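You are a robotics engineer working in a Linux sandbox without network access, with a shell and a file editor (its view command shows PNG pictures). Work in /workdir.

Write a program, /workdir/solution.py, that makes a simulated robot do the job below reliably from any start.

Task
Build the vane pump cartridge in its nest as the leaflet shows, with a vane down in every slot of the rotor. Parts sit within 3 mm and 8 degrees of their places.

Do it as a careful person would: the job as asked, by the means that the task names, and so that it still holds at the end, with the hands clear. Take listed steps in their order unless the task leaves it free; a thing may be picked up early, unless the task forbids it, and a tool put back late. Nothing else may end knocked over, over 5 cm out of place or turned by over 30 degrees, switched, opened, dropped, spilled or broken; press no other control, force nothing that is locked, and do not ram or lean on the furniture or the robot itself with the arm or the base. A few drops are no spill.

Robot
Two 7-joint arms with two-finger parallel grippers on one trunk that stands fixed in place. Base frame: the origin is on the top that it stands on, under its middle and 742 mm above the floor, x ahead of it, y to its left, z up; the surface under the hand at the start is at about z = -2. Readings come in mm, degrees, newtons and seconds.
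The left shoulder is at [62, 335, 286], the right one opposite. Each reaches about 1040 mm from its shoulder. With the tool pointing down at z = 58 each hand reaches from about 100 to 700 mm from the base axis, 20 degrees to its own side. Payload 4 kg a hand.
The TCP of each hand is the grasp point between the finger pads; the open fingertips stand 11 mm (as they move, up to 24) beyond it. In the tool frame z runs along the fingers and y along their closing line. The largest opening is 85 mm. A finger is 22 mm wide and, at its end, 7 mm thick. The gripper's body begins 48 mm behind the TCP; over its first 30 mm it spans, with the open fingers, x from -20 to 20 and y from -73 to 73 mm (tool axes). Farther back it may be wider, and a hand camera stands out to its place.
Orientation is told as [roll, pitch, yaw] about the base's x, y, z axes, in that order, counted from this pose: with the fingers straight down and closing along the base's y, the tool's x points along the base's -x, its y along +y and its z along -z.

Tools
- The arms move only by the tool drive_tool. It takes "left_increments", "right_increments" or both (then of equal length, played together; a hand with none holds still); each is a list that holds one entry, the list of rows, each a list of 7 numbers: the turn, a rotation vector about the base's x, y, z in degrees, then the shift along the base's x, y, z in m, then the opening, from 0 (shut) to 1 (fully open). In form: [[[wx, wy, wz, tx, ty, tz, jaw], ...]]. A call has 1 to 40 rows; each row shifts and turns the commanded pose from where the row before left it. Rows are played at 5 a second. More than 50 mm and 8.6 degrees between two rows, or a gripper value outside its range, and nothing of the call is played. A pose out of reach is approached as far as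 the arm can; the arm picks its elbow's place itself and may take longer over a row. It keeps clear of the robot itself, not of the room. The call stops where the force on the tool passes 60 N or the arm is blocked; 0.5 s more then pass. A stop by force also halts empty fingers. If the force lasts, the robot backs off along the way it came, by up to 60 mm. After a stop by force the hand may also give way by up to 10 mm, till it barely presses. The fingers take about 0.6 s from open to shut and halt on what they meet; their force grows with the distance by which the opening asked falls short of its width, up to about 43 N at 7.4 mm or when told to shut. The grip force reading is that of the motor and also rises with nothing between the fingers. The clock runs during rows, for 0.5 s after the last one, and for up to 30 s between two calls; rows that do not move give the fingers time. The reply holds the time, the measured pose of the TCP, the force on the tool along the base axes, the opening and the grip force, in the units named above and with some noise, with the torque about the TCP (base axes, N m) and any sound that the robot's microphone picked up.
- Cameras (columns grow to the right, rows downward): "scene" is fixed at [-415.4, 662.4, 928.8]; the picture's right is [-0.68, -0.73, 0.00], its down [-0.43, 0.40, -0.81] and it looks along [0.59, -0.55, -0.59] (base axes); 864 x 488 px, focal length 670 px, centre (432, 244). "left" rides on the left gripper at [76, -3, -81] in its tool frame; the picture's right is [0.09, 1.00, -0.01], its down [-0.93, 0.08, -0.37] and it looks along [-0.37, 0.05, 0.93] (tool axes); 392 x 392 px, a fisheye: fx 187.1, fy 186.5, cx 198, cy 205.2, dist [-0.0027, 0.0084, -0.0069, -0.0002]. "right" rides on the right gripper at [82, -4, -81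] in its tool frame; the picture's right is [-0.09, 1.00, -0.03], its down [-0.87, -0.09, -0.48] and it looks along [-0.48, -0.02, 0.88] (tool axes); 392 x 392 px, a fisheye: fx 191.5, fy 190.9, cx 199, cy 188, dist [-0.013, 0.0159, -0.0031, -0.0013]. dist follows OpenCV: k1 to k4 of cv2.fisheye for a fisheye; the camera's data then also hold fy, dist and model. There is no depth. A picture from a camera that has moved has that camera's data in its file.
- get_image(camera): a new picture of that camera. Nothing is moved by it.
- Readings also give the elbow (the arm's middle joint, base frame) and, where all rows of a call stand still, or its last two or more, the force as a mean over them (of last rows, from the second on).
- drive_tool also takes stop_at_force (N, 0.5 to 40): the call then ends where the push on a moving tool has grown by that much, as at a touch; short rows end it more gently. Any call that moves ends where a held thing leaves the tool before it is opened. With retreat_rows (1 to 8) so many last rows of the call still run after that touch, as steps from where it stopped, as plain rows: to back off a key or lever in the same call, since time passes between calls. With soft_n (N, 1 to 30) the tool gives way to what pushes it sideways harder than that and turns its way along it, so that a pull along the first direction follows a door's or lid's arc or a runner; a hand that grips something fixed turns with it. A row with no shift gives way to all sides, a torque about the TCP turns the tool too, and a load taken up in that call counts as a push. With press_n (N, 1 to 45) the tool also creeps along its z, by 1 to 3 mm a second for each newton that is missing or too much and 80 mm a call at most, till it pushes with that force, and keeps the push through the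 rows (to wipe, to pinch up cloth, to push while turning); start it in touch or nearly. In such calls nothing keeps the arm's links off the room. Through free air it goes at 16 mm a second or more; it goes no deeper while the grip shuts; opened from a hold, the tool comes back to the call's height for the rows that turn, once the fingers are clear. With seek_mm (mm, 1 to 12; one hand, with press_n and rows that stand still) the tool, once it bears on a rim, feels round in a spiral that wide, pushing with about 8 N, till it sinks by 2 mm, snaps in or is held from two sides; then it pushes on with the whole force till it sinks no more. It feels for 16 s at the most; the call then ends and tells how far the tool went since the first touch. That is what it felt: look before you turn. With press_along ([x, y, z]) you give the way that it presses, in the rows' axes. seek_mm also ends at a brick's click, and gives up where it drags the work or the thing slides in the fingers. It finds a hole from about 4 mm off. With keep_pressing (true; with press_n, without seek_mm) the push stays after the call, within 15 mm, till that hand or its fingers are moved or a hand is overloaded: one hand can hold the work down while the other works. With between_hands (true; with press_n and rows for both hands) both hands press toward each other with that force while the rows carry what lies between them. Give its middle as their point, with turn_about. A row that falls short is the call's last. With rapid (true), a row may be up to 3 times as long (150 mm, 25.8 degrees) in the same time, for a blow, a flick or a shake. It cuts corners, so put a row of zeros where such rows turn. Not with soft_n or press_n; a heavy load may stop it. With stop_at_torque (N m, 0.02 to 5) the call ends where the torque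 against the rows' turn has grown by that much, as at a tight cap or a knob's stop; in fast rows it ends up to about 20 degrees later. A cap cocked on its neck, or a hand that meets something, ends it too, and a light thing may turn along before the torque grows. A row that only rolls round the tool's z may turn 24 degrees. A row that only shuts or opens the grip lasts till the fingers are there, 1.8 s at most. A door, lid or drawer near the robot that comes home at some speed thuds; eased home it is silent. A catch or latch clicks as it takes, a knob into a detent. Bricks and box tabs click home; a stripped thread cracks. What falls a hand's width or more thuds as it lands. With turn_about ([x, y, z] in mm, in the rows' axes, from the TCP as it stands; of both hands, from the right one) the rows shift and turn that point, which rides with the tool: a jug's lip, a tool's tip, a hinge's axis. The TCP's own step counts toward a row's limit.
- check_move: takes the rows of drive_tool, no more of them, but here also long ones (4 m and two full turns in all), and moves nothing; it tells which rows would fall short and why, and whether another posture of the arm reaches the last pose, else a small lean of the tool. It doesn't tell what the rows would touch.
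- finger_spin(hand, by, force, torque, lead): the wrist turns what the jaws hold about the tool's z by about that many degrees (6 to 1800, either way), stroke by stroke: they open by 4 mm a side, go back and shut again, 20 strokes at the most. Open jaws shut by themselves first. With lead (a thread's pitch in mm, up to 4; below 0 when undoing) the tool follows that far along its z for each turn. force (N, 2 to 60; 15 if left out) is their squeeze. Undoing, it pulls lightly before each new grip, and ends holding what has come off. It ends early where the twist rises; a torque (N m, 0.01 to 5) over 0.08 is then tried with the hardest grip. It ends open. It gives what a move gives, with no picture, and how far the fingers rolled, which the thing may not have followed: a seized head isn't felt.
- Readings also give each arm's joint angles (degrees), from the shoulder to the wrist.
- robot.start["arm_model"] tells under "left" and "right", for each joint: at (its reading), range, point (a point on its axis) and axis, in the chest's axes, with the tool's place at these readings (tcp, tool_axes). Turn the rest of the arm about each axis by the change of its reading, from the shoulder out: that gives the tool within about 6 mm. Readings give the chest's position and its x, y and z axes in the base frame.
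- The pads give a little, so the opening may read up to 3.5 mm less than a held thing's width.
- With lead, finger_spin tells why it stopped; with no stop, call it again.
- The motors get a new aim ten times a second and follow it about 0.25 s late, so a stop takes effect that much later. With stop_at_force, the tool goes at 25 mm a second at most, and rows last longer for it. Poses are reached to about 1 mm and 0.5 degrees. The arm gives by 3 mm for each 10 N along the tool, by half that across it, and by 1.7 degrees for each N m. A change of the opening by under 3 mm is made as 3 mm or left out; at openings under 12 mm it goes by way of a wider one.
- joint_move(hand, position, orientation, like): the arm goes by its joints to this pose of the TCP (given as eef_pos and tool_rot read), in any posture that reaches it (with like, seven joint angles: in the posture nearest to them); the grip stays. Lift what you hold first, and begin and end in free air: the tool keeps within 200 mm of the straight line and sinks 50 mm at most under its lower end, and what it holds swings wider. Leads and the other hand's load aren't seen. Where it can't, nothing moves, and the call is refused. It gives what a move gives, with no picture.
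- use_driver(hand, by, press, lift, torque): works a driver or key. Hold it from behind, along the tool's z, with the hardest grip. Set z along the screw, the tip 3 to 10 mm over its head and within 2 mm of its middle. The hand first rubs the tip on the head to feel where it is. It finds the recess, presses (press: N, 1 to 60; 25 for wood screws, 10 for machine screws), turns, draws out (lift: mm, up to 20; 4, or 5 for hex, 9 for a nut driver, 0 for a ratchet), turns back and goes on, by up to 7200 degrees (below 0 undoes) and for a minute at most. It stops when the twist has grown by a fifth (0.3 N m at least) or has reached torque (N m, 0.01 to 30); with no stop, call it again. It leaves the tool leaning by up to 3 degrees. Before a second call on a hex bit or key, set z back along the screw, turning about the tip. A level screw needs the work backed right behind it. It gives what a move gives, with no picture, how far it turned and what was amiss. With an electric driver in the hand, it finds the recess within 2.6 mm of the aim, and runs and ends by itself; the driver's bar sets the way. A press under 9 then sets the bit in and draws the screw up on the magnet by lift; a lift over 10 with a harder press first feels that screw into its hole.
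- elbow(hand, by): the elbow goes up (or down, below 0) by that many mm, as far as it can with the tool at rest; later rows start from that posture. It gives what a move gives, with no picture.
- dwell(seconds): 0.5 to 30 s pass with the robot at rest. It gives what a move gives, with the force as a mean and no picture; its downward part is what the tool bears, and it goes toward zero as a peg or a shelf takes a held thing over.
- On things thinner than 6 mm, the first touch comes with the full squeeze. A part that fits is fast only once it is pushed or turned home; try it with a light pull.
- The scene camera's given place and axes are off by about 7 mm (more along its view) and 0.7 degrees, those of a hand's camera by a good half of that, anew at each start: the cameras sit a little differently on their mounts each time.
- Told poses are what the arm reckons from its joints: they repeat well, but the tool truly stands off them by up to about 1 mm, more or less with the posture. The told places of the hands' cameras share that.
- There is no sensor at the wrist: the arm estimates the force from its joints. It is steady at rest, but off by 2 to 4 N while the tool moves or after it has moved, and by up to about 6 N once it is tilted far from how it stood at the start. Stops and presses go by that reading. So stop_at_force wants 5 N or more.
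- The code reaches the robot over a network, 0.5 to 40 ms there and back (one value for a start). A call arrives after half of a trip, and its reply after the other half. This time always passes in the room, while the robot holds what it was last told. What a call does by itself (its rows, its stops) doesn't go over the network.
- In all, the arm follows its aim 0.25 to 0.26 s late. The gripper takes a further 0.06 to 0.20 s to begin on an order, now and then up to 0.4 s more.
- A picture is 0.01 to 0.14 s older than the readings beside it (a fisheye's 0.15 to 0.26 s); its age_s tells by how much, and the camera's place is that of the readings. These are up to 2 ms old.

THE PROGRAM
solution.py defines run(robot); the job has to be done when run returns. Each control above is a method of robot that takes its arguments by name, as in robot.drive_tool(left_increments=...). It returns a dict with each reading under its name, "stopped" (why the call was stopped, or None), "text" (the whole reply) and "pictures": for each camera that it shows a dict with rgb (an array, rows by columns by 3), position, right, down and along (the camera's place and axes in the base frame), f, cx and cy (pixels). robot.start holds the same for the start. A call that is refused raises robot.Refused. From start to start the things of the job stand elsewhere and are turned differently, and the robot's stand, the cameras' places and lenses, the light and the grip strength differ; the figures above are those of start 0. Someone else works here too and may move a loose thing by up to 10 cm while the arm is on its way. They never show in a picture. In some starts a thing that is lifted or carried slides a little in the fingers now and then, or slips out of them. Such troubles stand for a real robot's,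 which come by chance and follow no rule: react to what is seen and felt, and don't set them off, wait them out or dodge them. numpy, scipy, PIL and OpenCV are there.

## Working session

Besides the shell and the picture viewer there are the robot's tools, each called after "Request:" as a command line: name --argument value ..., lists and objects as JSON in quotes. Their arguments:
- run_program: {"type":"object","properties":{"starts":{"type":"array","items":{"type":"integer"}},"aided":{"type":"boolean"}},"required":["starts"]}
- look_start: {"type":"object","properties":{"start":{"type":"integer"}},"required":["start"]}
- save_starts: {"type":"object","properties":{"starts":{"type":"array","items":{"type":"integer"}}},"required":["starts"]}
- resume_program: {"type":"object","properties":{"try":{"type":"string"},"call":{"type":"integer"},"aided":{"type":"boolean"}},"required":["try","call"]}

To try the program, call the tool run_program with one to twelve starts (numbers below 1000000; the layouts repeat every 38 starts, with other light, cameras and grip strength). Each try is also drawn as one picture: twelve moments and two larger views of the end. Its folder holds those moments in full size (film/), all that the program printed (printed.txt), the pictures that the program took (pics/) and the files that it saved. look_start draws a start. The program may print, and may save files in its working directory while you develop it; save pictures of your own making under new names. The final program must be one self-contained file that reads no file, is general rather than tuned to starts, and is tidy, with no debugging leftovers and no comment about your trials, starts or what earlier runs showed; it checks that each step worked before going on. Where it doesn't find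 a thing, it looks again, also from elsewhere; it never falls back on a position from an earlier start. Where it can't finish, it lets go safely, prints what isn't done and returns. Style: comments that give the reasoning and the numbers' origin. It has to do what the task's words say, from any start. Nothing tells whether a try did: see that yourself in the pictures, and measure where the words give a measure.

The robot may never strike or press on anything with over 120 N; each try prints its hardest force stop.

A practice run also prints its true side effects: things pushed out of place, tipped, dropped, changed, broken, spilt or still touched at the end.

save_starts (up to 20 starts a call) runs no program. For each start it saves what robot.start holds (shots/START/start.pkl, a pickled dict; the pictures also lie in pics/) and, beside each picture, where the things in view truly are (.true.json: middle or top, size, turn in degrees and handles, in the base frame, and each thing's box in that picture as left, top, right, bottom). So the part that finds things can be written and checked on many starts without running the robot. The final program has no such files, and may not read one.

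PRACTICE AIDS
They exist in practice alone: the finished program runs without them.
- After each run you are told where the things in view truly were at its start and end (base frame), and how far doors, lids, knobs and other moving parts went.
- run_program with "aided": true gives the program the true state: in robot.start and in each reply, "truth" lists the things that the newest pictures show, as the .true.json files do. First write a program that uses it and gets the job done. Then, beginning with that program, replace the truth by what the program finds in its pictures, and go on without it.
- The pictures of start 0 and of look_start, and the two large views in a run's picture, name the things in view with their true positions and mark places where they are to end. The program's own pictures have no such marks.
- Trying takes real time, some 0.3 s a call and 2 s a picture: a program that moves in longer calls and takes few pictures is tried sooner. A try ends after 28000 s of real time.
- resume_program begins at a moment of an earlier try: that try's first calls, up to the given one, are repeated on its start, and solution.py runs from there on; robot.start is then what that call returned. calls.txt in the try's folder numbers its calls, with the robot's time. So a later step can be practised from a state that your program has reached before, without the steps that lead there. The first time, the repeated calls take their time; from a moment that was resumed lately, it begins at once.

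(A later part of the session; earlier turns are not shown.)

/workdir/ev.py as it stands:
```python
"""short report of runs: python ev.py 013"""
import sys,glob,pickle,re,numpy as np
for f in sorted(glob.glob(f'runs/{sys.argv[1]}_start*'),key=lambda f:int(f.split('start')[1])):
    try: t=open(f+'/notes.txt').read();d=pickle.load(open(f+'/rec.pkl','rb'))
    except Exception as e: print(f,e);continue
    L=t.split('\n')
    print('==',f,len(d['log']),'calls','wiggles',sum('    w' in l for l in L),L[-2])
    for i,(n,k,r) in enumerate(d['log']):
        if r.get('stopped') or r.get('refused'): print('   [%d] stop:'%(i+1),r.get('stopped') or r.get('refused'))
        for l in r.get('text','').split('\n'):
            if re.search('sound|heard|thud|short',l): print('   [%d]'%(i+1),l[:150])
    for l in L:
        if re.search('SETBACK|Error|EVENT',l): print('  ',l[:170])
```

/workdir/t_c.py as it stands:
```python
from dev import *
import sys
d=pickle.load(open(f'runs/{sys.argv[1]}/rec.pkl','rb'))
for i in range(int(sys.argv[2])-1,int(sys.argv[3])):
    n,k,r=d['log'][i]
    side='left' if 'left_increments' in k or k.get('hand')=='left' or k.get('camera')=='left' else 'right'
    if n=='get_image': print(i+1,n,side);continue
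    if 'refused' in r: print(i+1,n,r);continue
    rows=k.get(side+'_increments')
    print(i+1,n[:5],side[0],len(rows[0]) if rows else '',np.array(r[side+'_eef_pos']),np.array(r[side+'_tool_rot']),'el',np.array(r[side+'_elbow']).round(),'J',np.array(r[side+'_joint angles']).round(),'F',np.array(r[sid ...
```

```bash
cd /workdir; python ev.py 024 | grep -v "changed by as much" | cut -c1-170
```

```text
== runs/024_start116 1402 calls wiggles 0 cpu 235 mem 465
   [158] stop: stopped in row 18 (left hand): the held thing left the tool; the commanded pose is now the measured one
   [158] heard: thud
   [282] left hand out of reach, approached as far as the arm can: row 6 (row 6: joint 4 at its end (1 is at the shoulder); short by 3.0 mm and 0.0 degrees)
   [470] stop: stopped in row 5 (left hand): the held thing left the tool; the commanded pose is now the measured one
   [470] heard: thud
   [517] stop: stopped in row 12 (left hand): the held thing left the tool; the commanded pose is now the measured one
   [547] left hand out of reach, approached as far as the arm can: row 8 (row 8: joint 4 at its end (1 is at the shoulder); short by 5.0 mm and 0.0 degrees)
   [588] stop: stopped in row 6 (left hand): the held thing left the tool; the commanded pose is now the measured one
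   [616] stop: stopped in row 2 (left hand): the held thing left the tool; the commanded pose is now the measured one
   [646] left hand out of reach, approached as far as the arm can: row 7 (row 7: joint 4, 7 at its end (1 is at the shoulder); short by 5.0 mm and 0.0 degrees)
   [801] left hand out of reach, approached as far as the arm can: row 7 (row 7: joint 4 at its end (1 is at the shoulder); short by 5.0 mm and 0.0 degrees)
   [895] stop: stopped in row 15 (left hand): the held thing left the tool; the commanded pose is now the measured one
   [1156] left hand out of reach, approached as far as the arm can: row 6 (row 6: joint 4 at its end (1 is at the shoulder); short by 3.0 mm and 0.0 degrees)
   [131] SETBACK TEST DROP
   [158] SETBACK the left arm was stopped: stopped in row 18 (left hand): the held thing left the tool; the commanded pose is now the measured one
   [203] SETBACK TEST DROP
   [227] SETBACK TEST DROP
   [282] SETBACK the left arm does not get there
   [490] SETBACK no vane is there
   [517] SETBACK the left arm was stopped: stopped in row 12 (left hand): the held thing left the tool; the commanded pose is now the measured one
   [547] SETBACK the left arm does not get there
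   [588] SETBACK the left arm was stopped: stopped in row 6 (left hand): the held thing left the tool; the commanded pose is now the measured one
   [616] SETBACK the left arm was stopped: stopped in row 2 (left hand): the held thing left the tool; the commanded pose is now the measured one
   [646] SETBACK the left arm does not get there
   [772] SETBACK no vane is there
   [801] SETBACK the left arm does not get there
   [895] SETBACK the left arm was stopped: stopped in row 15 (left hand): the held thing left the tool; the commanded pose is now the measured one
   [1100] SETBACK the vane's pose remains in doubt
   [1171] SETBACK the fingers met something on their way down
   [1192] SETBACK the fingers met something on their way down
   [1221] SETBACK the fingers met something on their way down
   [1242] SETBACK the fingers met something on their way down
   [1271] SETBACK the fingers met something on their way down
   [1300] SETBACK the fingers met something on their way down
   [1329] SETBACK the fingers met something on their way down
   [1366] SETBACK the fingers met something on their way down
== runs/024_start130 1298 calls wiggles 0 cpu 275 mem 596
   [41] left hand out of reach, approached as far as the arm can: row 4 (row 4: the arm would meet the robot's body; short by 15.0 mm and 5.0 degrees)
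   [106] stop: stopped in row 7 (right hand): the held thing left the tool; the commanded pose is now the measured one
   [184] stop: stopped in row 4 (left hand): the held thing left the tool; the commanded pose is now the measured one
   [208] stop: stopped in row 4 (left hand): the held thing left the tool; the commanded pose is now the measured one
   [706] stop: stopped in row 4 (left hand): the held thing left the tool; the commanded pose is now the measured one
   [42] SETBACK the rotor is no longer where it was
   [106] SETBACK the right arm was stopped: stopped in row 7 (right hand): the held thing left the tool; the commanded pose is now the measured one
   [184] SETBACK the left arm was stopped: stopped in row 4 (left hand): the held thing left the tool; the commanded pose is now the measured one
   [208] SETBACK the left arm was stopped: stopped in row 4 (left hand): the held thing left the tool; the commanded pose is now the measured one
   [230] SETBACK TEST DROP
   [306] SETBACK TEST DROP
   [376] SETBACK TEST DROP
   [500] SETBACK the fingers did not close on it
   [517] SETBACK no vane is there
   [541] SETBACK no vane is there
   [581] SETBACK no vane is there
   [605] SETBACK no vane is there
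   [736] SETBACK no vane is there
   [1100] SETBACK no loose vane is to be seen
== runs/024_start131 780 calls wiggles 0 cpu 82 mem 265
   [224] left hand out of reach, approached as far as the arm can: row 5 (row 5: joint 4 at its end (1 is at the shoulder); short by 6.0 mm and 0.0 degrees)
   [303] stop: stopped in row 1 (left hand): the held thing left the tool; the commanded pose is now the measured one
   [325] stop: stopped in row 4 (left hand): the held thing left the tool; the commanded pose is now the measured one
   [469] stop: stopped in row 2 (right hand): the held thing left the tool; the commanded pose is now the measured one
   [72] SETBACK the cam ring is no longer where it was
   [172] SETBACK TEST DROP
   [196] SETBACK TEST DROP
   [224] SETBACK the left arm does not get there
   [303] SETBACK TEST DROP
   [325] SETBACK the left arm was stopped: stopped in row 4 (left hand): the held thing left the tool; the commanded pose is now the measured one
   [469] SETBACK the right arm was stopped: stopped in row 2 (right hand): the held thing left the tool; the commanded pose is now the measured one
== runs/024_start133 775 calls wiggles 3 cpu 73 mem 268
   [39] stop: stopped in row 5 (right hand): the held thing left the tool; the commanded pose is now the measured one
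   [60] stop: stopped in row 2 (right hand): the held thing left the tool; the commanded pose is now the measured one
   [344] stop: stopped in row 20 (left hand): the held thing left the tool; the commanded pose is now the measured one
   [511] stop: stopped in row 13 (left hand): the held thing left the tool; the commanded pose is now the measured one
   [39] SETBACK the right arm was stopped: stopped in row 5 (right hand): the held thing left the tool; the commanded pose is now the measured one
   [60] SETBACK the right arm was stopped: stopped in row 2 (right hand): the held thing left the tool; the commanded pose is now the measured one
   [220] SETBACK TEST DROP
   [344] SETBACK the left arm was stopped: stopped in row 20 (left hand): the held thing left the tool; the commanded pose is now the measured one
   [414] SETBACK TEST DROP
   [511] SETBACK the left arm was stopped: stopped in row 13 (left hand): the held thing left the tool; the commanded pose is now the measured one
   [603] SETBACK TEST DROP
== runs/024_start139 614 calls wiggles 0 cpu 50 mem 240
   [129] SETBACK TEST DROP
   [174] SETBACK TEST DROP
   [196] SETBACK TEST DROP
```

```bash
cd /workdir && grep -v '  h \|    w \|nest?\|slots\| rotor \[' runs/024_start116/notes.txt | cut -c1-230 | sed -n 17,200p
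```

```text
[119] vanes [(2.81, 23, [142, -58, 11]), (2.71, 23, [105, 0, 11]), (2.53, 23, [234, -76, 10]), (2.48, 23, [105, -76, 11]), (2.42, 23, [148, 0, 11]), (2.27, 23, [191, -76, 10]), (2.18, 23, [234, 0, 11]), (2.11, 23, [190, 0, 11]), (
[119] grip left room 5.64 open 18 lean 0.0 [ 3.5   0.   28.37]
[120] elbow [277.   48.  510.1] 113.68 [0.06 0.53 0.1 ]
[126] vane stand [(3.05, 23, [214.5, -139.8, 21.3, -1.7, -0.6, -10.8])]
[126] grip left room 5.64 open 18 lean 0.0 [ 3.5   0.   28.37]
[129] picked 2.5 2.48 [0.32 0.11 0.19] [-1.8 -2.4 -2.6]
[131] SETBACK TEST DROP
[140] vanes [(2.24, 2, [1, -20, 39]), (0.63, 23, [85, 13, 12]), (0.3, 2, [-18, 25, 37]), (0.25, 2, [-23, -35, 10]), (0.24, 2, [25, -18, 36])]
[148] vane stray [(2.21, 2, [265.1, -3.4, 48.5, 0.0, 0.0, -67.5]), (0.01, 2, [274.4, -0.6, 48.0, 0.0, 0.0, -68.7])]
[148] grip left room 4.13 open 18.68 lean 12.0 [15.88  0.   21.98]
[156] picked 9.5 9.68 [-0.12 -0.46 -0.48] [-0.6 -2.1 -0.6]
[158] SETBACK the left arm was stopped: stopped in row 18 (left hand): the held thing left the tool; the commanded pose is now the measured one
[167] vanes [(2.54, 2, [-64, -96, 1]), (0.93, 2, [28, -155, 0]), (0.81, 23, [-74, -145, 7]), (0.64, 2, [8, -166, -3]), (0.6, 23, [39, -142, 11])]
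[169] grip left room 5.64 open 18 lean 0.0 [ 3.5   0.   28.37]
[175] vane stand [(2.37, 23, [275.8, -108.6, 21.5, -2.6, -0.6, -4.9])]
[175] grip left room 5.64 open 18 lean 0.0 [ 3.5   0.   28.37]
[178] picked 2.5 2.48 [-0.04 -0.09 -0.01] [-2.  -1.  -1.1]
[191] grip left room 5.57 open 18 lean 10.0 [-2.76  0.   28.3 ]
[194] elbow [139. -26. 496.] -46.29 [-0.12 -0.19  0.02]
[198] vane stand [(2.12, 23, [189.2, -228.6, 21.9, 4.2, -2.9, -12.3])]
[198] grip left room 5.52 open 24 lean 10.0 [-2.76  0.   28.3 ]
[201] picked 2.5 2.48 [-0.74  0.51 -0.16] [-2.5 -1.1 -2.4]
[203] SETBACK TEST DROP
[212] vanes [(2.65, 2, [9, -72, 1]), (0.82, 23, [-60, -92, 10]), (0.81, 23, [-72, -141, 9]), (0.73, 2, [28, -155, 0]), (0.73, 2, [24, 28, 5])]
[214] grip left room 5.64 open 18 lean 10.0 [-2.76  0.   28.3 ]
[220] vane stand [(2.43, 23, [200.7, -101.1, 21.8, 0.3, 2.5, -5.2]), (0.93, 23, [189.4, -100.7, 21.1, 1.1, 3.6, 3.6])]
[220] grip left room 5.64 open 18 lean 10.0 [-2.76  0.   28.3 ]
[223] picked 2.5 2.48 [0.11 0.53 0.2 ] [-1.5 -0.6 -0.8]
[227] SETBACK TEST DROP
[236] vanes [(2.07, 2, [-10, -23, 39]), (0.72, 23, [-62, -92, 6]), (0.71, 23, [85, -71, 10]), (0.62, 2, [11, -63, 7]), (0.44, 2, [9, -79, -3])]
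[244] vane stray [(2.15, 2, [264.0, 8.6, 47.8, -0.0, 0.0, -16.7])]
[244] grip left room 4.13 open 18.68 lean 12.0 [ 8.79  0.   23.49]
[251] picked 9.5 9.68 [ 0.12 -0.12 -1.23] [-3.7 -2.3  0. ]
[271] vane stray [(2.72, 2, [229.8, 173.5, 10.3, 0.0, 0.0, 74.4]), (0.21, 2, [239.1, 170.7, 10.9, 0.0, 0.0, 73.9])]
[271] grip left room 4.13 open 18.68 lean 25.0 [ 8.66  0.   24.01]
[279] picked 9.5 9.68 [ 0.08 -0.21 -0.69] [-3.4 -1.2 -1.6]
[282] SETBACK the left arm does not get there
[302] vanes [(2.68, 2, [-114, -20, 1]), (1.09, 23, [5, -65, 7]), (0.74, 23, [-203, 26, 11]), (0.71, 23, [-177, 62, 9]), (0.53, 2, [-44, -16, 10])]
[304] grip left room 5.64 open 18 lean 0.0 [-3.5   0.   28.37]
[310] vane stand [(2.06, 23, [272.3, -150.1, 21.9, 0.6, -0.9, -11.7]), (1.2, 23, [282.1, -150.7, 21.8, 8.6, 1.9, 6.3])]
[310] grip left room 5.64 open 18 lean 0.0 [-3.5   0.   28.37]
[313] picked 2.5 2.48 [ 0.5   0.23 -0.41] [-2.5  0.8 -1.5]
[326] grip left room 5.6 open 18 lean 10.0 [-2.76  0.   28.3 ]
[332] vane stand [(1.85, 23, [193.2, -186.7, 21.1, -1.5, -4.6, -6.9])]
[332] grip left room 5.64 open 18 lean 10.0 [-2.76  0.   28.3 ]
[335] picked 2.5 2.48 [-0.12 -0.01  0.03] [-2.3 -3.  -2.7]
[350] grip left room 5.64 open 18 lean 0.0 [-3.5   0.   28.37]
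[353] elbow [187.  -10.  498.9] 47.65 [ 0.09 -0.11  0.1 ]
[357] vane stand [(2.4, 23, [264.5, -235.9, 21.8, 2.7, 1.4, -10.7]), (1.18, 23, [274.0, -237.8, 21.0, 3.1, 4.4, 0.1])]
[357] grip left room 5.64 open 18 lean 0.0 [-3.5   0.   28.37]
[360] picked 2.5 2.48 [-0.36  0.06  0.19] [-1.1 -0.8  0.1]
[375] grip left room 5.64 open 18 lean 0.0 [-3.5   0.   28.37]
[381] vane stand [(2.31, 23, [268.1, -193.4, 21.9, -1.0, -1.2, -0.6]), (0.79, 23, [277.7, -195.3, 22.3, -6.4, 2.7, -11.0])]
[381] grip left room 5.64 open 18 lean 0.0 [-3.5   0.   28.37]
[384] picked 2.5 2.48 [-0.03  0.12 -0.41] [-2.1  0.5 -0.9]
[405] vane stray [(2.74, 2, [195.6, 69.1, 10.8, 0.0, 0.0, -11.2]), (0.19, 2, [197.7, 78.4, 10.2, 0.0, 0.0, -12.2])]
[405] grip left room 4.13 open 18.68 lean 12.0 [ 8.79  0.   23.49]
[413] picked 9.5 9.68 [ 0.36  0.   -0.05] [-1.6 -1.1  0.1]
[432] vane stray [(2.73, 2, [230.0, 174.1, 9.6, 0.0, 0.0, 79.8]), (0.23, 2, [239.6, 172.8, 9.2, -0.0, -0.0, 81.0])]
[432] grip left room 4.13 open 18.68 lean 25.0 [ 8.66  0.   24.01]
[439] picked 9.5 9.68 [ 0.19 -0.15 -1.47] [-0.3 -2.6 -1. ]
[459] vane stray [(2.76, 2, [196.0, 90.3, 10.8, 0.0, 0.0, 79.8]), (0.18, 2, [205.4, 88.2, 11.1, -0.0, -0.0, -100.9])]
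[459] grip left room 4.13 open 18.68 lean 12.0 [ 8.79  0.   23.49]
[467] picked 9.5 9.68 [-0.35  0.04 -0.07] [-1.1 -0.6 -0.6]
[482] elbow [258.9 179.9 625. ] 278.33 [-0.37  0.17  0.08]
[490] vane stray []
[490] SETBACK no vane is there
[498] vanes [(2.6, 2, [-84, -65, 1]), (1.01, 23, [-73, -64, 9]), (0.75, 2, [23, -155, -3]), (0.74, 23, [-71, -73, 10]), (0.66, 23, [-100, -70, 9])]
[508] vane stray [(2.71, 2, [213.0, -6.8, 10.2, 0.0, 0.0, 68.3]), (0.22, 2, [222.0, -10.3, 10.0, 0.0, 0.0, 68.6])]
[508] grip left room 2.21 open 14.68 lean 12.0 [-12.33   0.    22.73]
[515] picked 9.5 9.68 [ 0.08 -0.66 -0.69] [-1.5 -0.6 -0.3]
[517] SETBACK the left arm was stopped: stopped in row 12 (left hand): the held thing left the tool; the commanded pose is now the measured one
[526] vanes [(2.73, 2, [-54, -51, 2]), (1.34, 23, [-106, -20, 8]), (0.9, 23, [-79, -62, 12]), (0.76, 2, [28, -154, 0]), (0.74, 23, [-72, -147, 8])]
[536] vane stray [(2.62, 2, [276.4, 112.1, 10.5, 0.0, 0.0, 44.8]), (0.19, 2, [269.6, 118.7, 11.2, 0.0, 0.0, 45.2])]
[536] grip left room 4.13 open 18.68 lean 12.0 [-8.79  0.   23.49]
[544] picked 9.5 9.68 [-0.58 -0.21 -0.34] [-1.6 -1.3  3.7]
[547] SETBACK the left arm does not get there
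[549] elbow [343.9 426.9 581.1] 291.83 [-0.79  0.08  0.35]
[568] vanes [(2.65, 2, [-115, 5, 1]), (0.89, 23, [-61, -47, 10]), (0.83, 23, [-21, 9, 45]), (0.58, 23, [-121, 11, 12]), (0.52, 23, [-101, -65, 9])]
[578] vane stray [(2.73, 2, [228.1, 86.8, 10.4, 0.0, 0.0, -88.9]), (0.21, 2, [218.5, 86.7, 10.8, 0.0, 0.0, -89.0])]
[578] grip left room 4.13 open 18.68 lean 12.0 [ 8.79  0.   23.49]
[586] picked 9.5 9.68 [-0.08 -0.19 -0.24] [-4.2 -1.9  0.4]
[588] SETBACK the left arm was stopped: stopped in row 6 (left hand): the held thing left the tool; the commanded pose is now the measured one
[597] vanes [(2.68, 2, [-112, -48, 1]), (1.53, 23, [-223, 34, 9]), (0.9, 23, [-62, -54, 8]), (0.7, 23, [-55, -64, 12]), (0.64, 2, [-46, -45, -3])]
[607] vane stray [(2.71, 2, [239.7, 55.2, 10.7, 0.0, 0.0, 36.7]), (0.27, 2, [245.5, 47.8, 10.6, 0.0, 0.0, 39.6])]
[607] grip left room 3.87 open 31.5 lean 12.0 [ 8.79  0.   23.23]
[615] picked 22.0 22.5 [-0.11  0.37 -0.27] [-2.6 -2.6  1.1]
[616] SETBACK the left arm was stopped: stopped in row 2 (left hand): the held thing left the tool; the commanded pose is now the measured one
[625] vanes [(2.51, 2, [7, -124, 1]), (1.09, 23, [-105, -45, 9]), (0.82, 23, [-72, -141, 9]), (0.77, 23, [-110, 0, 8]), (0.57, 2, [42, 16, 10])]
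[635] vane stray [(2.57, 2, [301.5, 110.6, 10.6, 0.0, 0.0, 74.8]), (0.25, 2, [292.5, 113.6, 10.2, 0.0, 0.0, 72.8])]
[635] grip left room 4.13 open 18.68 lean 12.0 [ 8.79  0.   23.49]
[643] picked 9.5 9.68 [ 0.14  0.03 -0.04] [-2.  -1.3 -1.7]
[646] SETBACK the left arm does not get there
[665] vanes [(2.71, 2, [-114, 30, 1]), (0.89, 2, [-113, -54, 0]), (0.49, 2, [-221, 80, 5]), (0.35, 2, [-20, 24, 36]), (0.31, 2, [-43, 16, 8])]
[675] vane stray [(2.67, 2, [247.7, 113.2, 10.8, -0.0, -0.0, -96.6]), (0.17, 2, [257.3, 112.1, 11.1, -0.0, -0.0, -96.4])]
[675] grip left room 4.13 open 18.68 lean 12.0 [ 8.79  0.   23.49]
[683] picked 9.5 9.68 [ 0.44  0.92 -0.05] [-1.5 -0.2  0.7]
[685] elbow [300.3 218.  612.9] 281.53 [-0.04  0.51  0.01]
[703] vane stray [(2.7, 2, [224.2, 116.8, 10.1, -0.0, -0.0, 52.4]), (0.27, 2, [216.8, 123.0, 10.3, 0.0, 0.0, 52.2])]
[703] grip left room 4.13 open 18.68 lean 55.0 [-5.83  0.   29.51]
[709] elbow [311. 383. 620.] 266.23 [-0.02  0.44  0.13]
[717] picked 9.5 9.68 [ 0.19 -0.06 -0.56] [-2.8 -0.5  5. ]
[736] grip left room 5.64 open 18 lean 0.0 [ 3.5   0.   28.37]
[746] vane stand [(2.48, 23, [252.3, 113.8, 21.2, 5.8, -10.6, -97.5])]
[746] grip left room 5.52 open 24 lean 0.0 [ 3.5   0.   28.37]
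[749] picked 2.5 2.48 [-0.3   0.21 -0.41] [-2.7  0.2 -1.4]
[772] vane stray []
[772] SETBACK no vane is there
[780] vanes [(2.66, 2, [84, -141, 1]), (0.88, 23, [99, -90, 10]), (0.52, 2, [-51, -154, 0]), (0.5, 2, [22, -154, 0]), (0.45, 2, [15, -169, 0])]
[790] vane stray [(2.71, 2, [327.1, 107.9, 10.4, 0.0, 0.0, 45.0]), (0.2, 2, [334.0, 101.3, 10.5, 0.0, 0.0, 45.6])]
[790] grip left room 4.13 open 18.68 lean 12.0 [-8.79  0.   23.49]
[798] picked 9.5 9.68 [ 0.21 -0.01 -0.14] [-2.5 -1.9  0.4]
[801] SETBACK the left arm does not get there
[803] elbow [345.  428.8 579.8] 291.61 [-0.15 -0.05 -0.34]
[821] vanes [(2.65, 2, [-114, 5, 1]), (0.57, 23, [-204, 27, 9]), (0.5, 23, [-120, 12, 13]), (0.32, 2, [-43, -16, 9]), (0.32, 2, [-43, 16, 9])]
[831] vane stray [(2.74, 2, [137.5, -74.7, 10.8, -0.0, -0.0, 49.4]), (0.16, 2, [144.7, -81.0, 11.3, 0.0, 0.0, 49.5])]
[831] grip left room 4.13 open 18.68 lean 25.0 [-8.66  0.   24.01]
[839] picked 9.5 9.68 [-0.32  0.06 -0.04] [-1.9 -1.9  1.2]
[858] vane stray [(2.61, 2, [229.8, 174.3, 10.2, 0.0, 0.0, 78.4]), (0.21, 2, [239.2, 172.7, 9.7, 0.0, 0.0, 79.9])]
[858] grip left room 4.13 open 18.68 lean 25.0 [ 8.66  0.   24.01]
[865] picked 9.5 9.68 [-0.29  0.2  -0.85] [-3.2 -3.1 -2.3]
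[885] vane stray [(2.76, 2, [196.5, 91.9, 10.2, 0.0, 0.0, 78.1]), (0.2, 2, [187.1, 93.9, 10.3, 0.0, 0.0, 78.2])]
[885] grip left room 4.13 open 18.68 lean 12.0 [ 8.79  0.   23.49]
[893] picked 9.5 9.68 [ 0.44 -0.12 -0.65] [-2.1 -1.5 -1.5]
[895] SETBACK the left arm was stopped: stopped in row 15 (left hand): the held thing left the tool; the commanded pose is now the measured one
[904] vanes [(2.68, 2, [-132, -70, 1]), (0.94, 2, [-114, 10, -2]), (0.88, 23, [-32, -143, 9]), (0.53, 2, [-47, -1, 5]), (0.48, 2, [-42, -155, -2])]
[914] vane stray [(2.68, 2, [301.3, 109.8, 10.5, 0.0, 0.0, 75.1]), (0.25, 2, [292.2, 112.5, 11.0, 0.0, 0.0, 74.4])]
[914] grip left room 4.13 open 18.68 lean 12.0 [ 8.79  0.   23.49]
[922] picked 9.5 9.68 [ 0.16 -0.28 -0.38] [-2.7 -2.1 -2. ]
[942] vane stray [(2.75, 2, [196.2, 90.9, 10.6, 0.0, 0.0, 75.4]), (0.25, 2, [187.1, 93.8, 10.4, 0.0, 0.0, 74.2])]
[942] grip left room 4.13 open 18.68 lean 12.0 [ 8.79  0.   23.49]
[950] picked 9.5 9.68 [ 0.03  0.32 -0.31] [-0.9 -1.3 -0.7]
[970] vane stray [(2.76, 2, [196.1, 90.3, 10.8, 0.0, 0.0, 74.9]), (0.22, 2, [186.8, 92.8, 11.2, 0.0, 0.0, 74.8])]
[970] grip left room 4.13 open 18.68 lean 12.0 [ 8.79  0.   23.49]
[978] picked 9.5 9.68 [ 0.04  0.08 -0.  ] [-0.8 -2.8 -0.8]
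[997] vane stray [(2.76, 2, [196.0, 90.9, 10.3, 0.0, 0.0, 74.7]), (0.2, 2, [205.2, 88.4, 10.2, 0.0, 0.0, 74.7])]
[997] grip left room 4.13 open 18.68 lean 12.0 [ 8.79  0.   23.49]
[1005] picked 9.5 9.68 [-0.05 -0.23 -0.37] [-3.1 -3.2 -0.9]
[1025] vane stray [(2.73, 2, [196.6, 91.5, 10.4, 0.0, 0.0, 74.8]), (0.23, 2, [187.4, 94.1, 10.4, 0.0, 0.0, 74.8])]
[1025] grip left room 4.13 open 18.68 lean 12.0 [ 8.79  0.   23.49]
[1033] picked 9.5 9.68 [-0.55  0.43 -0.22] [-2.8 -2.8 -2.2]
[1053] vane stray [(2.74, 2, [196.3, 91.0, 10.2, 0.0, 0.0, 75.1]), (0.21, 2, [187.0, 93.7, 10.4, 0.0, 0.0, 75.2])]
[1053] grip left room 4.13 open 18.68 lean 12.0 [ 8.79  0.   23.49]
[1061] picked 9.5 9.68 [-0.02 -0.01 -0.67] [-1.3 -2.7 -3.2]
[1081] vane stray [(2.74, 2, [196.4, 91.0, 10.0, 0.0, 0.0, 74.7]), (0.2, 2, [187.2, 93.7, 9.9, 0.0, 0.0, 74.5])]
[1081] grip left room 4.13 open 18.68 lean 12.0 [ 8.79  0.   23.49]
[1088] picked 9.5 9.68 [-0.38 -0.26 -0.73] [-1.9 -2.1 -1.2]
[1100] SETBACK the vane's pose remains in doubt
[1108] vanes [(1.73, 2, [-85, -98, 1]), (0.76, 23, [-124, -75, 10]), (0.72, 2, [23, -155, -3]), (0.49, 2, [-12, -5, 38]), (0.48, 2, [-28, -154, 0])]
[1118] vane stray [(2.73, 2, [227.9, 135.2, 10.5, 0.0, 0.0, 6.8]), (0.21, 2, [228.8, 125.5, 10.6, 0.0, 0.0, 6.4])]
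[1118] grip left room 4.13 open 18.68 lean 25.0 [ 8.66  0.   24.01]
[1126] picked 9.5 9.68 [-0.35 -0.   -0.08] [-1.  -1.7  0. ]
[1145] vane stray [(2.73, 2, [229.9, 175.0, 10.2, 0.0, 0.0, 66.8]), (0.22, 2, [221.2, 179.2, 10.5, 0.0, 0.0, 64.7])]
[1145] grip left room 4.13 open 18.68 lean 25.0 [ 8.66  0.   24.01]
[1153] picked 9.5 9.68 [-0.01  0.08 -0.72] [ 0.8 -2.3 -0.7]
[1168] vane stray [(2.69, 2, [238.4, 173.6, 10.2, 0.0, 0.0, 67.2]), (0.2, 2, [247.1, 169.5, 9.9, 0.0, 0.0, 65.4])]
[1168] grip left room 4.13 open 18.68 lean 25.0 [-8.66  0.   24.01]
[1171] SETBACK the fingers met something on their way down
[1179] vanes [(2.11, 2, [-172, -63, 1]), (1.45, 23, [-229, 40, 8]), (1.2, 23, [-90, -90, 9]), (0.58, 23, [-186, -56, 12]), (0.38, 23, [-79, -142, 12])]
[1189] vane stray [(2.74, 2, [195.9, 90.6, 10.1, 0.0, 0.0, 74.9]), (0.23, 2, [186.8, 93.6, 9.1, 0.0, 0.0, 73.6])]
[1189] grip left room 4.13 open 18.68 lean 12.0 [ 8.79  0.   23.49]
[1192] SETBACK the fingers met something on their way down
[1200] vanes [(1.37, 2, [-85, -98, 1]), (1.0, 23, [-165, -62, 8]), (0.72, 2, [23, -155, -3]), (0.65, 2, [0, -154, 0]), (0.5, 2, [-29, -154, 0])]
[1208] vane stray [(2.72, 2, [195.9, 90.8, 10.1, 0.0, 0.0, 75.1]), (0.21, 2, [205.1, 88.2, 11.0, -0.0, -0.0, -104.4])]
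[1218] vane stray [(2.73, 2, [238.6, 173.8, 10.9, 0.0, 0.0, 67.4]), (0.18, 2, [229.7, 177.5, 11.5, 0.0, 0.0, 66.1])]
[1218] grip left room 4.13 open 18.68 lean 25.0 [ 8.66  0.   24.01]
[1221] SETBACK the fingers met something on their way down
[1229] vanes [(1.73, 2, [-172, -63, 1]), (1.33, 2, [-85, -98, 0]), (1.1, 23, [-227, 39, 9]), (0.69, 23, [-86, -107, 11]), (0.65, 23, [-162, -68, 11])]
[1239] vane stray [(2.72, 2, [195.9, 90.7, 10.3, 0.0, 0.0, 75.2]), (0.23, 2, [205.3, 88.6, 10.3, 0.0, 0.0, 76.6])]
[1239] grip left room 4.13 open 18.68 lean 12.0 [ 8.79  0.   23.49]
[1242] SETBACK the fingers met something on their way down
[1250] vanes [(1.11, 2, [-85, -98, 1]), (0.98, 23, [-165, -61, 7]), (0.77, 2, [23, -154, -3]), (0.58, 2, [0, -154, -2]), (0.54, 2, [-29, -154, 0])]
[1258] vane stray [(2.77, 2, [195.9, 90.9, 10.1, 0.0, 0.0, 75.5]), (0.19, 2, [205.2, 88.6, 10.6, 0.0, 0.0, 75.5])]
[1268] vane stray [(2.75, 2, [238.6, 173.9, 10.2, 0.0, 0.0, 67.3]), (0.22, 2, [247.5, 170.2, 10.0, 0.0, 0.0, 68.1])]
[1268] grip left room 4.13 open 18.68 lean 25.0 [ 8.66  0.   24.01]
[1271] SETBACK the fingers met something on their way down
[1279] vanes [(1.38, 2, [-172, -63, 1]), (1.07, 2, [-85, -97, 1]), (1.09, 23, [-227, 39, 9]), (0.21, 2, [-188, 28, 0]), (0.21, 2, [-169, -54, 1])]
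[1287] vane stray [(2.73, 2, [238.5, 173.7, 10.7, 0.0, 0.0, 67.3]), (0.22, 2, [229.6, 177.4, 10.9, 0.0, 0.0, 66.1])]
[1297] vane stray [(2.7, 2, [195.8, 90.7, 10.5, 0.0, 0.0, 74.9]), (0.21, 2, [205.1, 88.2, 10.6, 0.0, 0.0, 74.6])]
[1297] grip left room 4.13 open 18.68 lean 12.0 [ 8.79  0.   23.49]
[1300] SETBACK the fingers met something on their way down
[1308] vanes [(0.88, 2, [-85, -98, 1]), (0.84, 23, [-165, -61, 8]), (0.76, 2, [23, -155, -2]), (0.59, 2, [0, -155, -2]), (0.55, 2, [10, -167, 4])]
[1316] vane stray [(2.76, 2, [195.9, 90.6, 10.4, 0.0, 0.0, 74.9]), (0.18, 2, [205.2, 88.1, 10.7, 0.0, 0.0, 75.3])]
[1326] vane stray [(2.73, 2, [238.6, 173.7, 10.5, -0.0, -0.0, 67.1]), (0.16, 2, [229.6, 177.1, 10.3, 0.0, 0.0, 68.0])]
```

```bash
cd /workdir && python t_c.py 024_start116 278 294; echo; python t_c.py 024_start116 1153 1173;  python t_c.py 024_start116 1190 1193
```

```text
278 drive l 1 [229.3 170.9  36.1] [ -0.1 -24.8  74.4] el [181. 112. 625.] J [ 62.  36.  -3. 132.  32.  35.  11.] F [-3. -1. -1.] o 19.2 
279 drive l 1 [229.3 170.9  36.3] [ -0.2 -24.8  74.4] el [181. 112. 625.] J [ 62.  36.  -3. 132.  32.  35.  11.] F [-3. -1. -2.] o 9.5 
280 drive l 2 [229.1 171.1  50.2] [ -0.1 -24.7  74.4] el [177. 126. 635.] J [ 61.  34.  -4. 131.  30.  38.  12.] F [-2. -2. -3.] o 9.5 
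281 drive l 26 [271.1 170.1  66.5] [  -0.4  -24.9 -105.4] el [254. 288. 657.] J [ 14.  28.   8. 143. -66.  31. -18.] F [-2. -1. -1.] o 9.5 
282 drive l 12 [253.8 172.9  57.2] [  -0.5  -25.  -105.3] el [288. 417. 629.] J [-19.  36. -37. 145. -33.   8. -54.] F [-3. -2. -1.] o 9.5 
283 drive l 1 [254.  172.8  57.2] [  -0.5  -25.  -105.3] el [288. 416. 629.] J [-19.  36. -36. 145. -33.   8. -54.] F [-2. -2. -1.] o 9.5 
284 drive l 7 [277.1 113.4  66.1] [   0.1  -24.6 -135.6] el [304. 329. 629.] J [  2.  36. -28. 127. -15.  30. -57.] F [-1. -1. -0.] o 9.5 
285 drive l 6 [277.  114.   45.2] [   0.1  -24.6 -135.5] el [324. 325. 613.] J [  2.  39. -27. 127. -15.  26. -56.] F [-3. -1.  0.] o 9.5 
286 drive l 1 [277.5 114.1  43.6] [   0.1  -24.6 -135.5] el [325. 325. 612.] J [  2.  40. -27. 127. -15.  26. -56.] F [-3. -2. -0.] o 9.5 
287 drive l 1 [277.3 114.1  41.4] [   0.1  -24.6 -135.5] el [328. 325. 611.] J [  2.  40. -27. 128. -15.  25. -56.] F [-3. -2. -1.] o 9.5 
288 drive l 1 [277.9 113.8  39. ] [   0.1  -24.6 -135.5] el [330. 324. 609.] J [  2.  40. -27. 128. -15.  25. -56.] F [-3. -2. -1.] o 9.5 
289 drive l 1 [277.7 113.7  37.3] [   0.1  -24.6 -135.5] el [332. 324. 607.] J [  3.  41. -26. 128. -15.  25. -55.] F [-3. -2. -1.] o 9.5 
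290 drive l 1 [277.9 113.8  36.2] [   0.1  -24.6 -135.5] el [333. 324. 606.] J [  3.  41. -26. 128. -15.  24. -55.] F [-3. -2.  3.] o 9.5 
291 drive l 1 [277.9 113.8  36.2] [   0.1  -24.6 -135.5] el [333. 323. 606.] J [  3.  41. -26. 127. -15.  25. -55.] F [-3. -1.  8.] o 9.5 
292 drive l 1 [277.9 113.8  36.2] [   0.1  -24.6 -135.5] el [332. 324. 606.] J [  3.  41. -26. 128. -15.  25. -55.] F [-3. -2. -0.] o 9.5 
293 drive l 1 [278.  113.8  36. ] [  -0.2  -25.  -135.4] el [334. 324. 605.] J [  2.  41. -26. 127. -15.  25. -55.] F [-3. -1. -2.] o 19.2 
294 drive l 3 [284.8 121.5  57.8] [  -0.2  -25.  -135.4] el [314. 333. 622.] J [  1.  37. -27. 126. -14.  30. -55.] F [-3. -2. -2.] o 19.2 

1153 drive l 1 [228.8 172.7  36.3] [  0.  -24.9  66.8] el [129.  91. 625.] J [ 75.  36.  11. 134.  25.  29.  24.] F [ 1. -2. -1.] o 9.5 
1154 drive l 2 [228.7 172.2  50. ] [  0.  -24.9  66.8] el [127. 107. 636.] J [ 75.  33.  10. 134.  24.  32.  26.] F [-0. -3. -3.] o 9.5 
1155 drive l 27 [254.4 172.6  66.5] [   0.2  -25.2 -113.5] el [248. 233. 650.] J [ 29.  30.  28. 144. -66.  41.  -7.] F [-2. -2. -0.] o 9.5 
1156 drive l 8 [238.7 174.6  53.2] [  -0.4  -24.9 -113.3] el [295. 412. 625.] J [-18.  37. -36. 145. -24.  10. -56.] F [-2. -3. -0.] o 9.5 
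1157 drive l 1 [239.8 174.7  51.1] [  -0.5  -25.  -113.2] el [298. 412. 623.] J [-18.  37. -36. 145. -24.  10. -56.] F [-1. -2. -1.] o 9.5 
1158 drive l 1 [238.3 174.6  58.4] [  -0.5  -25.  -113.2] el [287. 410. 631.] J [-18.  35. -36. 144. -24.  12. -56.] F [-2. -1. -1.] o 9.5 
1159 drive l 1 [239.2 175.   58.1] [   0.   -24.7 -113.4] el [286. 410. 632.] J [-18.  35. -36. 145. -24.  11. -56.] F [-2. -1. -2.] o 19.2 
1160 drive l 3 [243.5 184.   79.9] [   0.1  -24.6 -113.4] el [250. 415. 652.] J [-22.  30. -38. 143. -20.  18. -59.] F [-2. -1. -2.] o 19.2 
1161 drive l 9 [266.   70.2  67.5] [   0.    -0.1 -113.3] el [199. 193. 659.] J [  46.   28.   -7.  126.    7.   26. -125.] F [-1.  0. -2.] o 84.8 
1162 get_image left
1163 drive l 7 [235.  137.5  67.6] [   0.    -0.1 -113.3] el [182. 225. 675.] J [  43.   23.   -6.  139.    7.   19. -121.] F [-1. -2. -0.] o 84.8 
1164 get_image left
1165 drive l 7 [165.1 112.8  68. ] [   0.    -0.1 -113.3] el [141. 202. 678.] J [  60.   21.   -5.  142.    6.   17. -137.] F [ 0. -2. -2.] o 84.8 
1166 get_image left
1167 drive l 6 [215.4  91.5  67.3] [   0.    -0.1 -113.3] el [170. 197. 670.] J [  52.   24.   -6.  135.    6.   21. -130.] F [-1. -1. -3.] o 84.8 
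1168 get_image left
1169 drive l 9 [241.7 161.7  66.6] [  -0.1   24.9 -113.2] el [132. 123. 645.] J [  72.   31.    9.  131.   23.   37. -151.] F [-1. -2. -0.] o 19.2 
1170 drive l 5 [245.7 170.7  46. ] [  -0.1   24.9 -113.1] el [139. 104. 632.] J [  72.   35.   11.  132.   25.   32. -152.] F [-2. -1. -2.] o 19.2 
1171 drive l 3 [242.3 161.7  66.2] [  -0.1   24.9 -113.2] el [131. 122. 645.] J [  72.   31.   10.  131.   23.   37. -151.] F [-1. -2. -2.] o 19.2 
1172 drive l 12 [224.2  86.3  86.7] [   0.1    0.  -142.9] el [174. 221. 676.] J [  46.   22.  -13.  132.   11.   27. -104.] F [-1. -1. -2.] o 85.2 
1173 get_image left
1190 drive l 12 [203.7  88.7  67. ] [ -0.2 -12.   74.5] el [275. 193. 621.] J [ 34.  38. -46. 126.  46.  48.  -9.] F [-2. -1. -0.] o 18.5 
1191 drive l 5 [204.7  92.8  45.3] [ -0.2 -12.1  74.5] el [281. 177. 610.] J [ 36.  40. -43. 128.  50.  44. -12.] F [-2. -2. -1.] o 18.5 
1192 drive l 3 [203.9  88.2  67.5] [ -0.3 -12.   74.5] el [273. 194. 622.] J [ 34.  38. -46. 126.  46.  48.  -9.] F [-2. -3. -3.] o 18.5 
1193 drive l 8 [231.2 164.1  86.5] [-0.2 -0.1 44.8] el [295. 360. 634.] J [ -5.  35. -68. 140.  56.  40.  28.] F [-1. -3. -2.] o 85.2 
```

```bash
cd /workdir && grep -v '  h \|    w \|slots\| rotor \[' runs/024_start130/notes.txt | cut -c1-200 | awk 'NR<=24 || /SETBACK|stray|vanes|picked 9|picked 2[0-9]\.|lean (12|25|55)/' | head -130
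```

```text
[4] nest 0.97 [273.   2.   8.   0.   0. -83.]
[14] calibrated left 0.88 1.0 [275.71  -2.53   2.59] -84.06 93.06
[26] calibrated right 0.92 1.0 [275.61  -1.88   2.81] -84.06 93.0
[28] spot [[(0.3, [162, 229])], [(0.42, [262, 222])], [(0.22, [401, -53])]]
[32] spot [[(0.29, [153, 170])], [(0.37, [262, 223])], []]
[32] grip left room 4.98 open 50.83 lean 0.0 [ 0.    0.   31.25]
[42] SETBACK the rotor is no longer where it was
[50] nest? [-0.09 -0.11  0.    0.    0.   -0.  ] 1.0
[56] spot [[(0.29, [148, 133])], [(0.32, [262, 223])], []]
[58] spot [[(0.31, [148, 131])], [(0.42, [262, 222])], []]
[62] spot [[(0.3, [148, 132])], [(0.26, [262, 222])], []]
[62] grip right room 4.98 open 50.83 lean 20.0 [-4.15  0.   34.28]
[64] relook [148.06 132.24   2.1    0.     0.    51.65]
[67] picked 36.8 36.83 [-0.21  0.07 -0.05] [1.1 2.7 2.3]
[89] pressed [ 0.17  0.36 -0.79] [-0.1  1.4  1.2]
[95] nest? [-0.   -0.17  0.    0.    0.   -0.01] 1.0
[99] spot [[(0.39, [263, 223])], []]
[99] measured cam ring [263.3  222.96   2.59  -1.08   1.21 172.19] 1.0
[99] grip right room 4.64 open 67.94 lean 0.0 [ 0.    0.   28.58]
[101] relook [263.19 223.35   2.54   0.     0.   172.02]
[104] picked 54.0 53.94 [-0.25  0.29  0.23] [1.2 1.9 1.4]
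[106] SETBACK the right arm was stopped: stopped in row 7 (right hand): the held thing left the tool; the commanded pose is now the measured one
[111] nest? [-0.3   0.07  0.    0.    0.   -0.04] 1.0
[111] seated? cam ring [-0.48  1.67 -2.11 -1.54  0.31  0.05] 0.33
[165] vanes [(2.83, 23, [189, -94, 10]), (2.7, 23, [134, -92, 11]), (2.63, 23, [239, -20, 10]), (2.57, 23, [138, -17, 10]), (2.45, 23, [101, -74, 11]), (2.27, 23, [101, 0, 11]), (2.12, 23, [207, -20, 
[184] SETBACK the left arm was stopped: stopped in row 4 (left hand): the held thing left the tool; the commanded pose is now the measured one
[193] vanes [(2.57, 2, [204, -97, 2]), (1.45, 23, [144, -75, 9]), (1.41, 23, [141, -7, 10]), (1.39, 23, [132, -22, 12]), (1.13, 23, [185, -75, 8])]
[208] SETBACK the left arm was stopped: stopped in row 4 (left hand): the held thing left the tool; the commanded pose is now the measured one
[217] vanes [(2.54, 23, [-23, -58, 11]), (1.08, 2, [90, -73, 8]), (1.02, 23, [102, -64, 9]), (0.88, 23, [76, 89, 12]), (0.8, 23, [96, -11, 10])]
[230] SETBACK TEST DROP
[239] vanes [(1.13, 2, [133, -2, 8]), (1.07, 2, [-21, -13, 34]), (1.01, 2, [91, 0, 6]), (0.95, 23, [86, -68, 11]), (0.72, 23, [186, -71, 8])]
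[247] vane stray [(1.37, 2, [286.7, -135.1, 10.9, 0.0, 0.0, 61.9]), (0.03, 2, [290.3, -143.5, 9.6, 0.0, 0.0, 8.8])]
[306] SETBACK TEST DROP
[315] vanes [(2.67, 2, [-66, -39, 2]), (1.29, 23, [-70, -143, 9]), (0.91, 2, [39, 14, 14]), (0.85, 2, [32, -9, 5]), (0.78, 23, [6, 8, 50])]
[376] SETBACK TEST DROP
[385] vanes [(2.62, 2, [-69, -18, 1]), (1.04, 23, [90, 6, 13]), (0.43, 2, [-58, -33, 0]), (0.39, 23, [110, 6, 13]), (0.25, 2, [-41, -16, 9])]
[395] vane stray [(2.76, 2, [200.1, -216.5, 4.4, 0.0, 0.0, 72.4]), (0.21, 2, [191.1, -213.6, 4.5, 0.0, 0.0, 72.5])]
[395] grip left room -0.6 open 14.45 lean 25.0 [-15.     0.    21.08]
[403] picked 9.7 9.45 [-0.85 -2.03 -0.6 ] [-0.4 -1.   4.6]
[423] vane stray [(2.71, 2, [312.7, 169.7, 3.8, 0.0, 0.0, 72.8]), (0.13, 2, [321.8, 166.9, 4.0, 0.0, 0.0, 73.0])]
[423] grip left room 4.14 open 18.45 lean 55.0 [-6.01  0.   29.31]
[436] picked 9.7 9.45 [0.19 0.24 0.45] [-1.5  0.2  3.9]
[489] vane stray [(1.5, 2, [287.8, -135.5, 11.6, -21.9, -10.3, 59.9])]
[489] grip left room 0.21 open 18.45 lean 12.0 [-15.62   0.    22.06]
[500] SETBACK the fingers did not close on it
[508] vanes [(1.76, 23, [228, 7, 12]), (1.67, 2, [127, -4, 8]), (1.4, 23, [190, -59, 12]), (1.12, 23, [228, -60, 10]), (0.91, 23, [146, -60, 10])]
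[517] vane stray [(0.17, 2, [307.7, -221.8, 10.3, -0.0, -0.0, 8.0]), (0.17, 2, [310.1, -240.3, 10.5, 0.0, 0.0, 6.9])]
[517] SETBACK no vane is there
[525] vanes [(1.41, 23, [245, -70, 8]), (1.21, 23, [147, -16, 9]), (1.15, 2, [126, -11, 7]), (0.84, 23, [107, -12, 8]), (0.67, 23, [227, 0, 8])]
[541] vane stray [(0.25, 2, [235.9, -249.4, 9.6, 0.0, 0.0, 6.9]), (0.13, 2, [225.1, -243.7, 11.1, -42.7, -49.1, 97.1])]
[541] SETBACK no vane is there
[549] vanes [(0.99, 23, [245, -3, 10]), (0.77, 23, [229, -74, 11]), (0.64, 23, [229, -1, 10]), (0.48, 23, [245, -68, 12]), (0.23, 2, [193, 0, 5])]
[557] vane stray [(0.3, 2, [308.9, -236.1, 9.4, 0.0, 0.0, 6.5]), (0.19, 2, [312.2, -250.4, 8.0, 0.0, 0.0, 8.7])]
[565] vane stray [(0.19, 2, [235.6, -249.7, 9.3, -0.0, -0.0, 7.2]), (0.12, 2, [233.4, -231.4, 9.9, 0.0, 0.0, 6.0])]
[581] vane stray [(0.15, 2, [310.2, -240.4, 10.9, 11.5, 7.1, 6.6]), (0.03, 2, [302.0, -235.2, 9.2, 0.0, 0.0, -82.9])]
[581] SETBACK no vane is there
[589] vanes [(1.2, 23, [245, -70, 9]), (1.12, 2, [126, -12, 7]), (1.12, 23, [235, -65, 11]), (0.8, 23, [140, -8, 8]), (0.8, 23, [228, 0, 7])]
[605] vane stray [(0.21, 2, [235.0, -249.5, 8.3, 0.0, 0.0, 6.9]), (0.14, 2, [226.0, -244.1, 11.9, 47.9, -35.3, -73.7])]
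[605] SETBACK no vane is there
[613] vanes [(1.18, 23, [245, -3, 9]), (1.02, 23, [228, -75, 9]), (0.77, 23, [245, -70, 9]), (0.97, 23, [188, -75, 11]), (0.52, 23, [153, -63, 10])]
[621] vane stray [(0.27, 2, [308.8, -235.9, 9.0, -0.0, -0.0, 7.2]), (0.24, 2, [308.8, -251.0, 9.1, 0.0, 0.0, 6.7])]
[629] vane stray [(0.36, 2, [235.6, -249.7, 9.9, 0.0, 0.0, 6.9]), (0.12, 2, [233.5, -231.3, 9.9, -0.0, -0.0, 6.4])]
[637] vane stray [(0.2, 2, [229.9, -203.4, 9.3, 0.0, 0.0, 6.7]), (0.11, 2, [237.6, -209.0, 8.8, 0.0, 0.0, -81.8])]
[645] vane stray [(0.3, 2, [235.4, -259.6, 9.0, 0.0, 0.0, 6.0]), (0.18, 2, [235.7, -249.6, 9.8, 0.0, 0.0, 7.2])]
[655] vane stray [(2.76, 2, [233.7, 59.2, 3.9, 0.0, 0.0, 28.4]), (0.34, 2, [240.9, 52.0, 3.4, 0.0, 0.0, 27.0])]
[655] grip left room 1.55 open 14.45 lean 25.0 [ 2.35  0.   26.98]
[663] picked 9.7 9.45 [ 0.65 -0.74 -0.32] [ 1.9 -0.5  2.3]
[683] vane stray [(2.73, 2, [312.0, 199.7, 4.3, 0.0, 0.0, 60.7]), (0.14, 2, [320.4, 195.4, 4.3, 0.0, 0.0, 61.8])]
[683] grip left room 4.14 open 18.45 lean 55.0 [-6.01  0.   29.31]
[696] picked 9.7 9.45 [-0.07  0.12  1.13] [-1.9 -0.9  5.8]
[736] vane stray []
[736] SETBACK no vane is there
[744] vanes [(0.78, 2, [23, -152, -5]), (0.7, 23, [-75, -149, 11]), (0.6, 23, [-81, -30, 7]), (0.56, 2, [6, -151, -1]), (0.27, 2, [-41, -151, 0]), (0.27, 2, [-52, -165, 0])]
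[752] vane stray [(0.37, 2, [132.8, -42.2, 1.6, 0.0, 0.0, -83.2]), (0.21, 2, [134.0, -52.6, 1.4, 0.0, 0.0, -82.5])]
[760] vane stray [(0.32, 2, [121.9, 44.3, 1.5, 4.2, 34.1, 9.2]), (0.1, 2, [122.2, 54.2, 2.2, 0.0, 0.0, 7.4])]
[768] vane stray [(2.73, 2, [253.5, 64.4, 3.9, 0.0, 0.0, -71.3]), (0.15, 2, [244.5, 61.4, 4.1, 0.0, 0.0, -71.2])]
[778] vane stray [(2.74, 2, [253.5, 64.2, 4.1, 0.0, 0.0, -71.3]), (0.14, 2, [262.5, 67.4, 4.1, 0.0, 0.0, -71.0])]
[778] grip left room 4.13 open 18.45 lean 12.0 [ 8.79  0.   23.51]
[786] picked 9.7 9.45 [0.07 0.16 0.27] [-0.9 -2.   3.5]
[806] vane stray [(2.75, 2, [314.9, 170.3, 3.9, 0.0, 0.0, 79.1]), (0.19, 2, [305.6, 172.0, 4.1, 0.0, 0.0, 78.7])]
[806] grip left room 4.14 open 18.45 lean 55.0 [-6.01  0.   29.31]
[819] picked 9.7 9.45 [-0.42  0.63 -0.26] [-1.4 -1.1  4.1]
[917] vanes [(1.64, 2, [127, -11, 8]), (0.57, 2, [28, -151, 0]), (0.47, 2, [-56, -149, 1]), (0.45, 2, [6, -151, 0]), (0.38, 2, [-22, -227, -5]), (0.34, 2, [-28, -151, 0])]
[925] vane stray [(1.79, 2, [284.3, -130.0, 10.1, 0.0, 0.0, 68.6])]
[933] vane stray [(1.81, 2, [284.2, -130.2, 10.7, 0.0, 0.0, 70.3])]
[933] grip left room 4.13 open 18.45 lean 12.0 [-8.79  0.   23.51]
[941] picked 9.7 9.45 [ 0.39 -0.42 -0.67] [ 2.2 -0.6  2.5]
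[961] vane stray [(2.71, 2, [315.5, 169.3, 3.8, 0.0, 0.0, 68.5]), (0.11, 2, [306.7, 172.9, 3.5, 0.0, 0.0, 68.0])]
[961] grip left room 4.14 open 18.45 lean 55.0 [-6.01  0.   29.31]
[974] picked 9.7 9.45 [-0.2   0.51 -0.08] [-2.1 -2.7  4.3]
[1084] vanes [(0.79, 23, [71, -144, 13]), (0.73, 23, [-131, -170, 11]), (0.57, 2, [28, -151, 0]), (0.55, 23, [-127, 86, 9]), (0.49, 2, [0, -151, 0])]
[1092] vane stray [(0.48, 2, [137.6, -85.1, 1.7, 9.7, -30.9, 2.2]), (0.14, 2, [150.3, -78.2, 1.7, 0.0, 0.0, -84.9])]
[1100] vane stray [(0.0, 10, [98.5, 104.1, 2.5, 72.8, -56.8, -70.6]), (0.0, 10, [94.1, 91.6, -1.1, 0.0, 0.0, -82.8])]
[1100] SETBACK no loose vane is to be seen
[1172] vanes [(2.25, 10, [-142, 47, 4]), (0.42, 2, [21, -151, 0]), (0.46, 2, [0, -151, 0]), (0.35, 23, [69, -140, 14]), (0.39, 2, [-50, -151, 0])]
[1180] vane stray [(2.45, 10, [310.5, 144.6, 7.3, 0.0, 0.0, -27.5])]
[1180] grip left room 4.27 open 11.42 lean 12.0 [ 8.06  0.   19.91]
[1208] vane stray [(2.56, 10, [311.3, 198.1, 7.1, 0.0, 0.0, 62.4])]
[1208] grip left room 4.27 open 11.42 lean 55.0 [-3.13  0.   27.12]
[1279] picked 26.0 25.13 [ 0.13 -0.13 -0.01] [ 1.5 -0.5  2.7]
```

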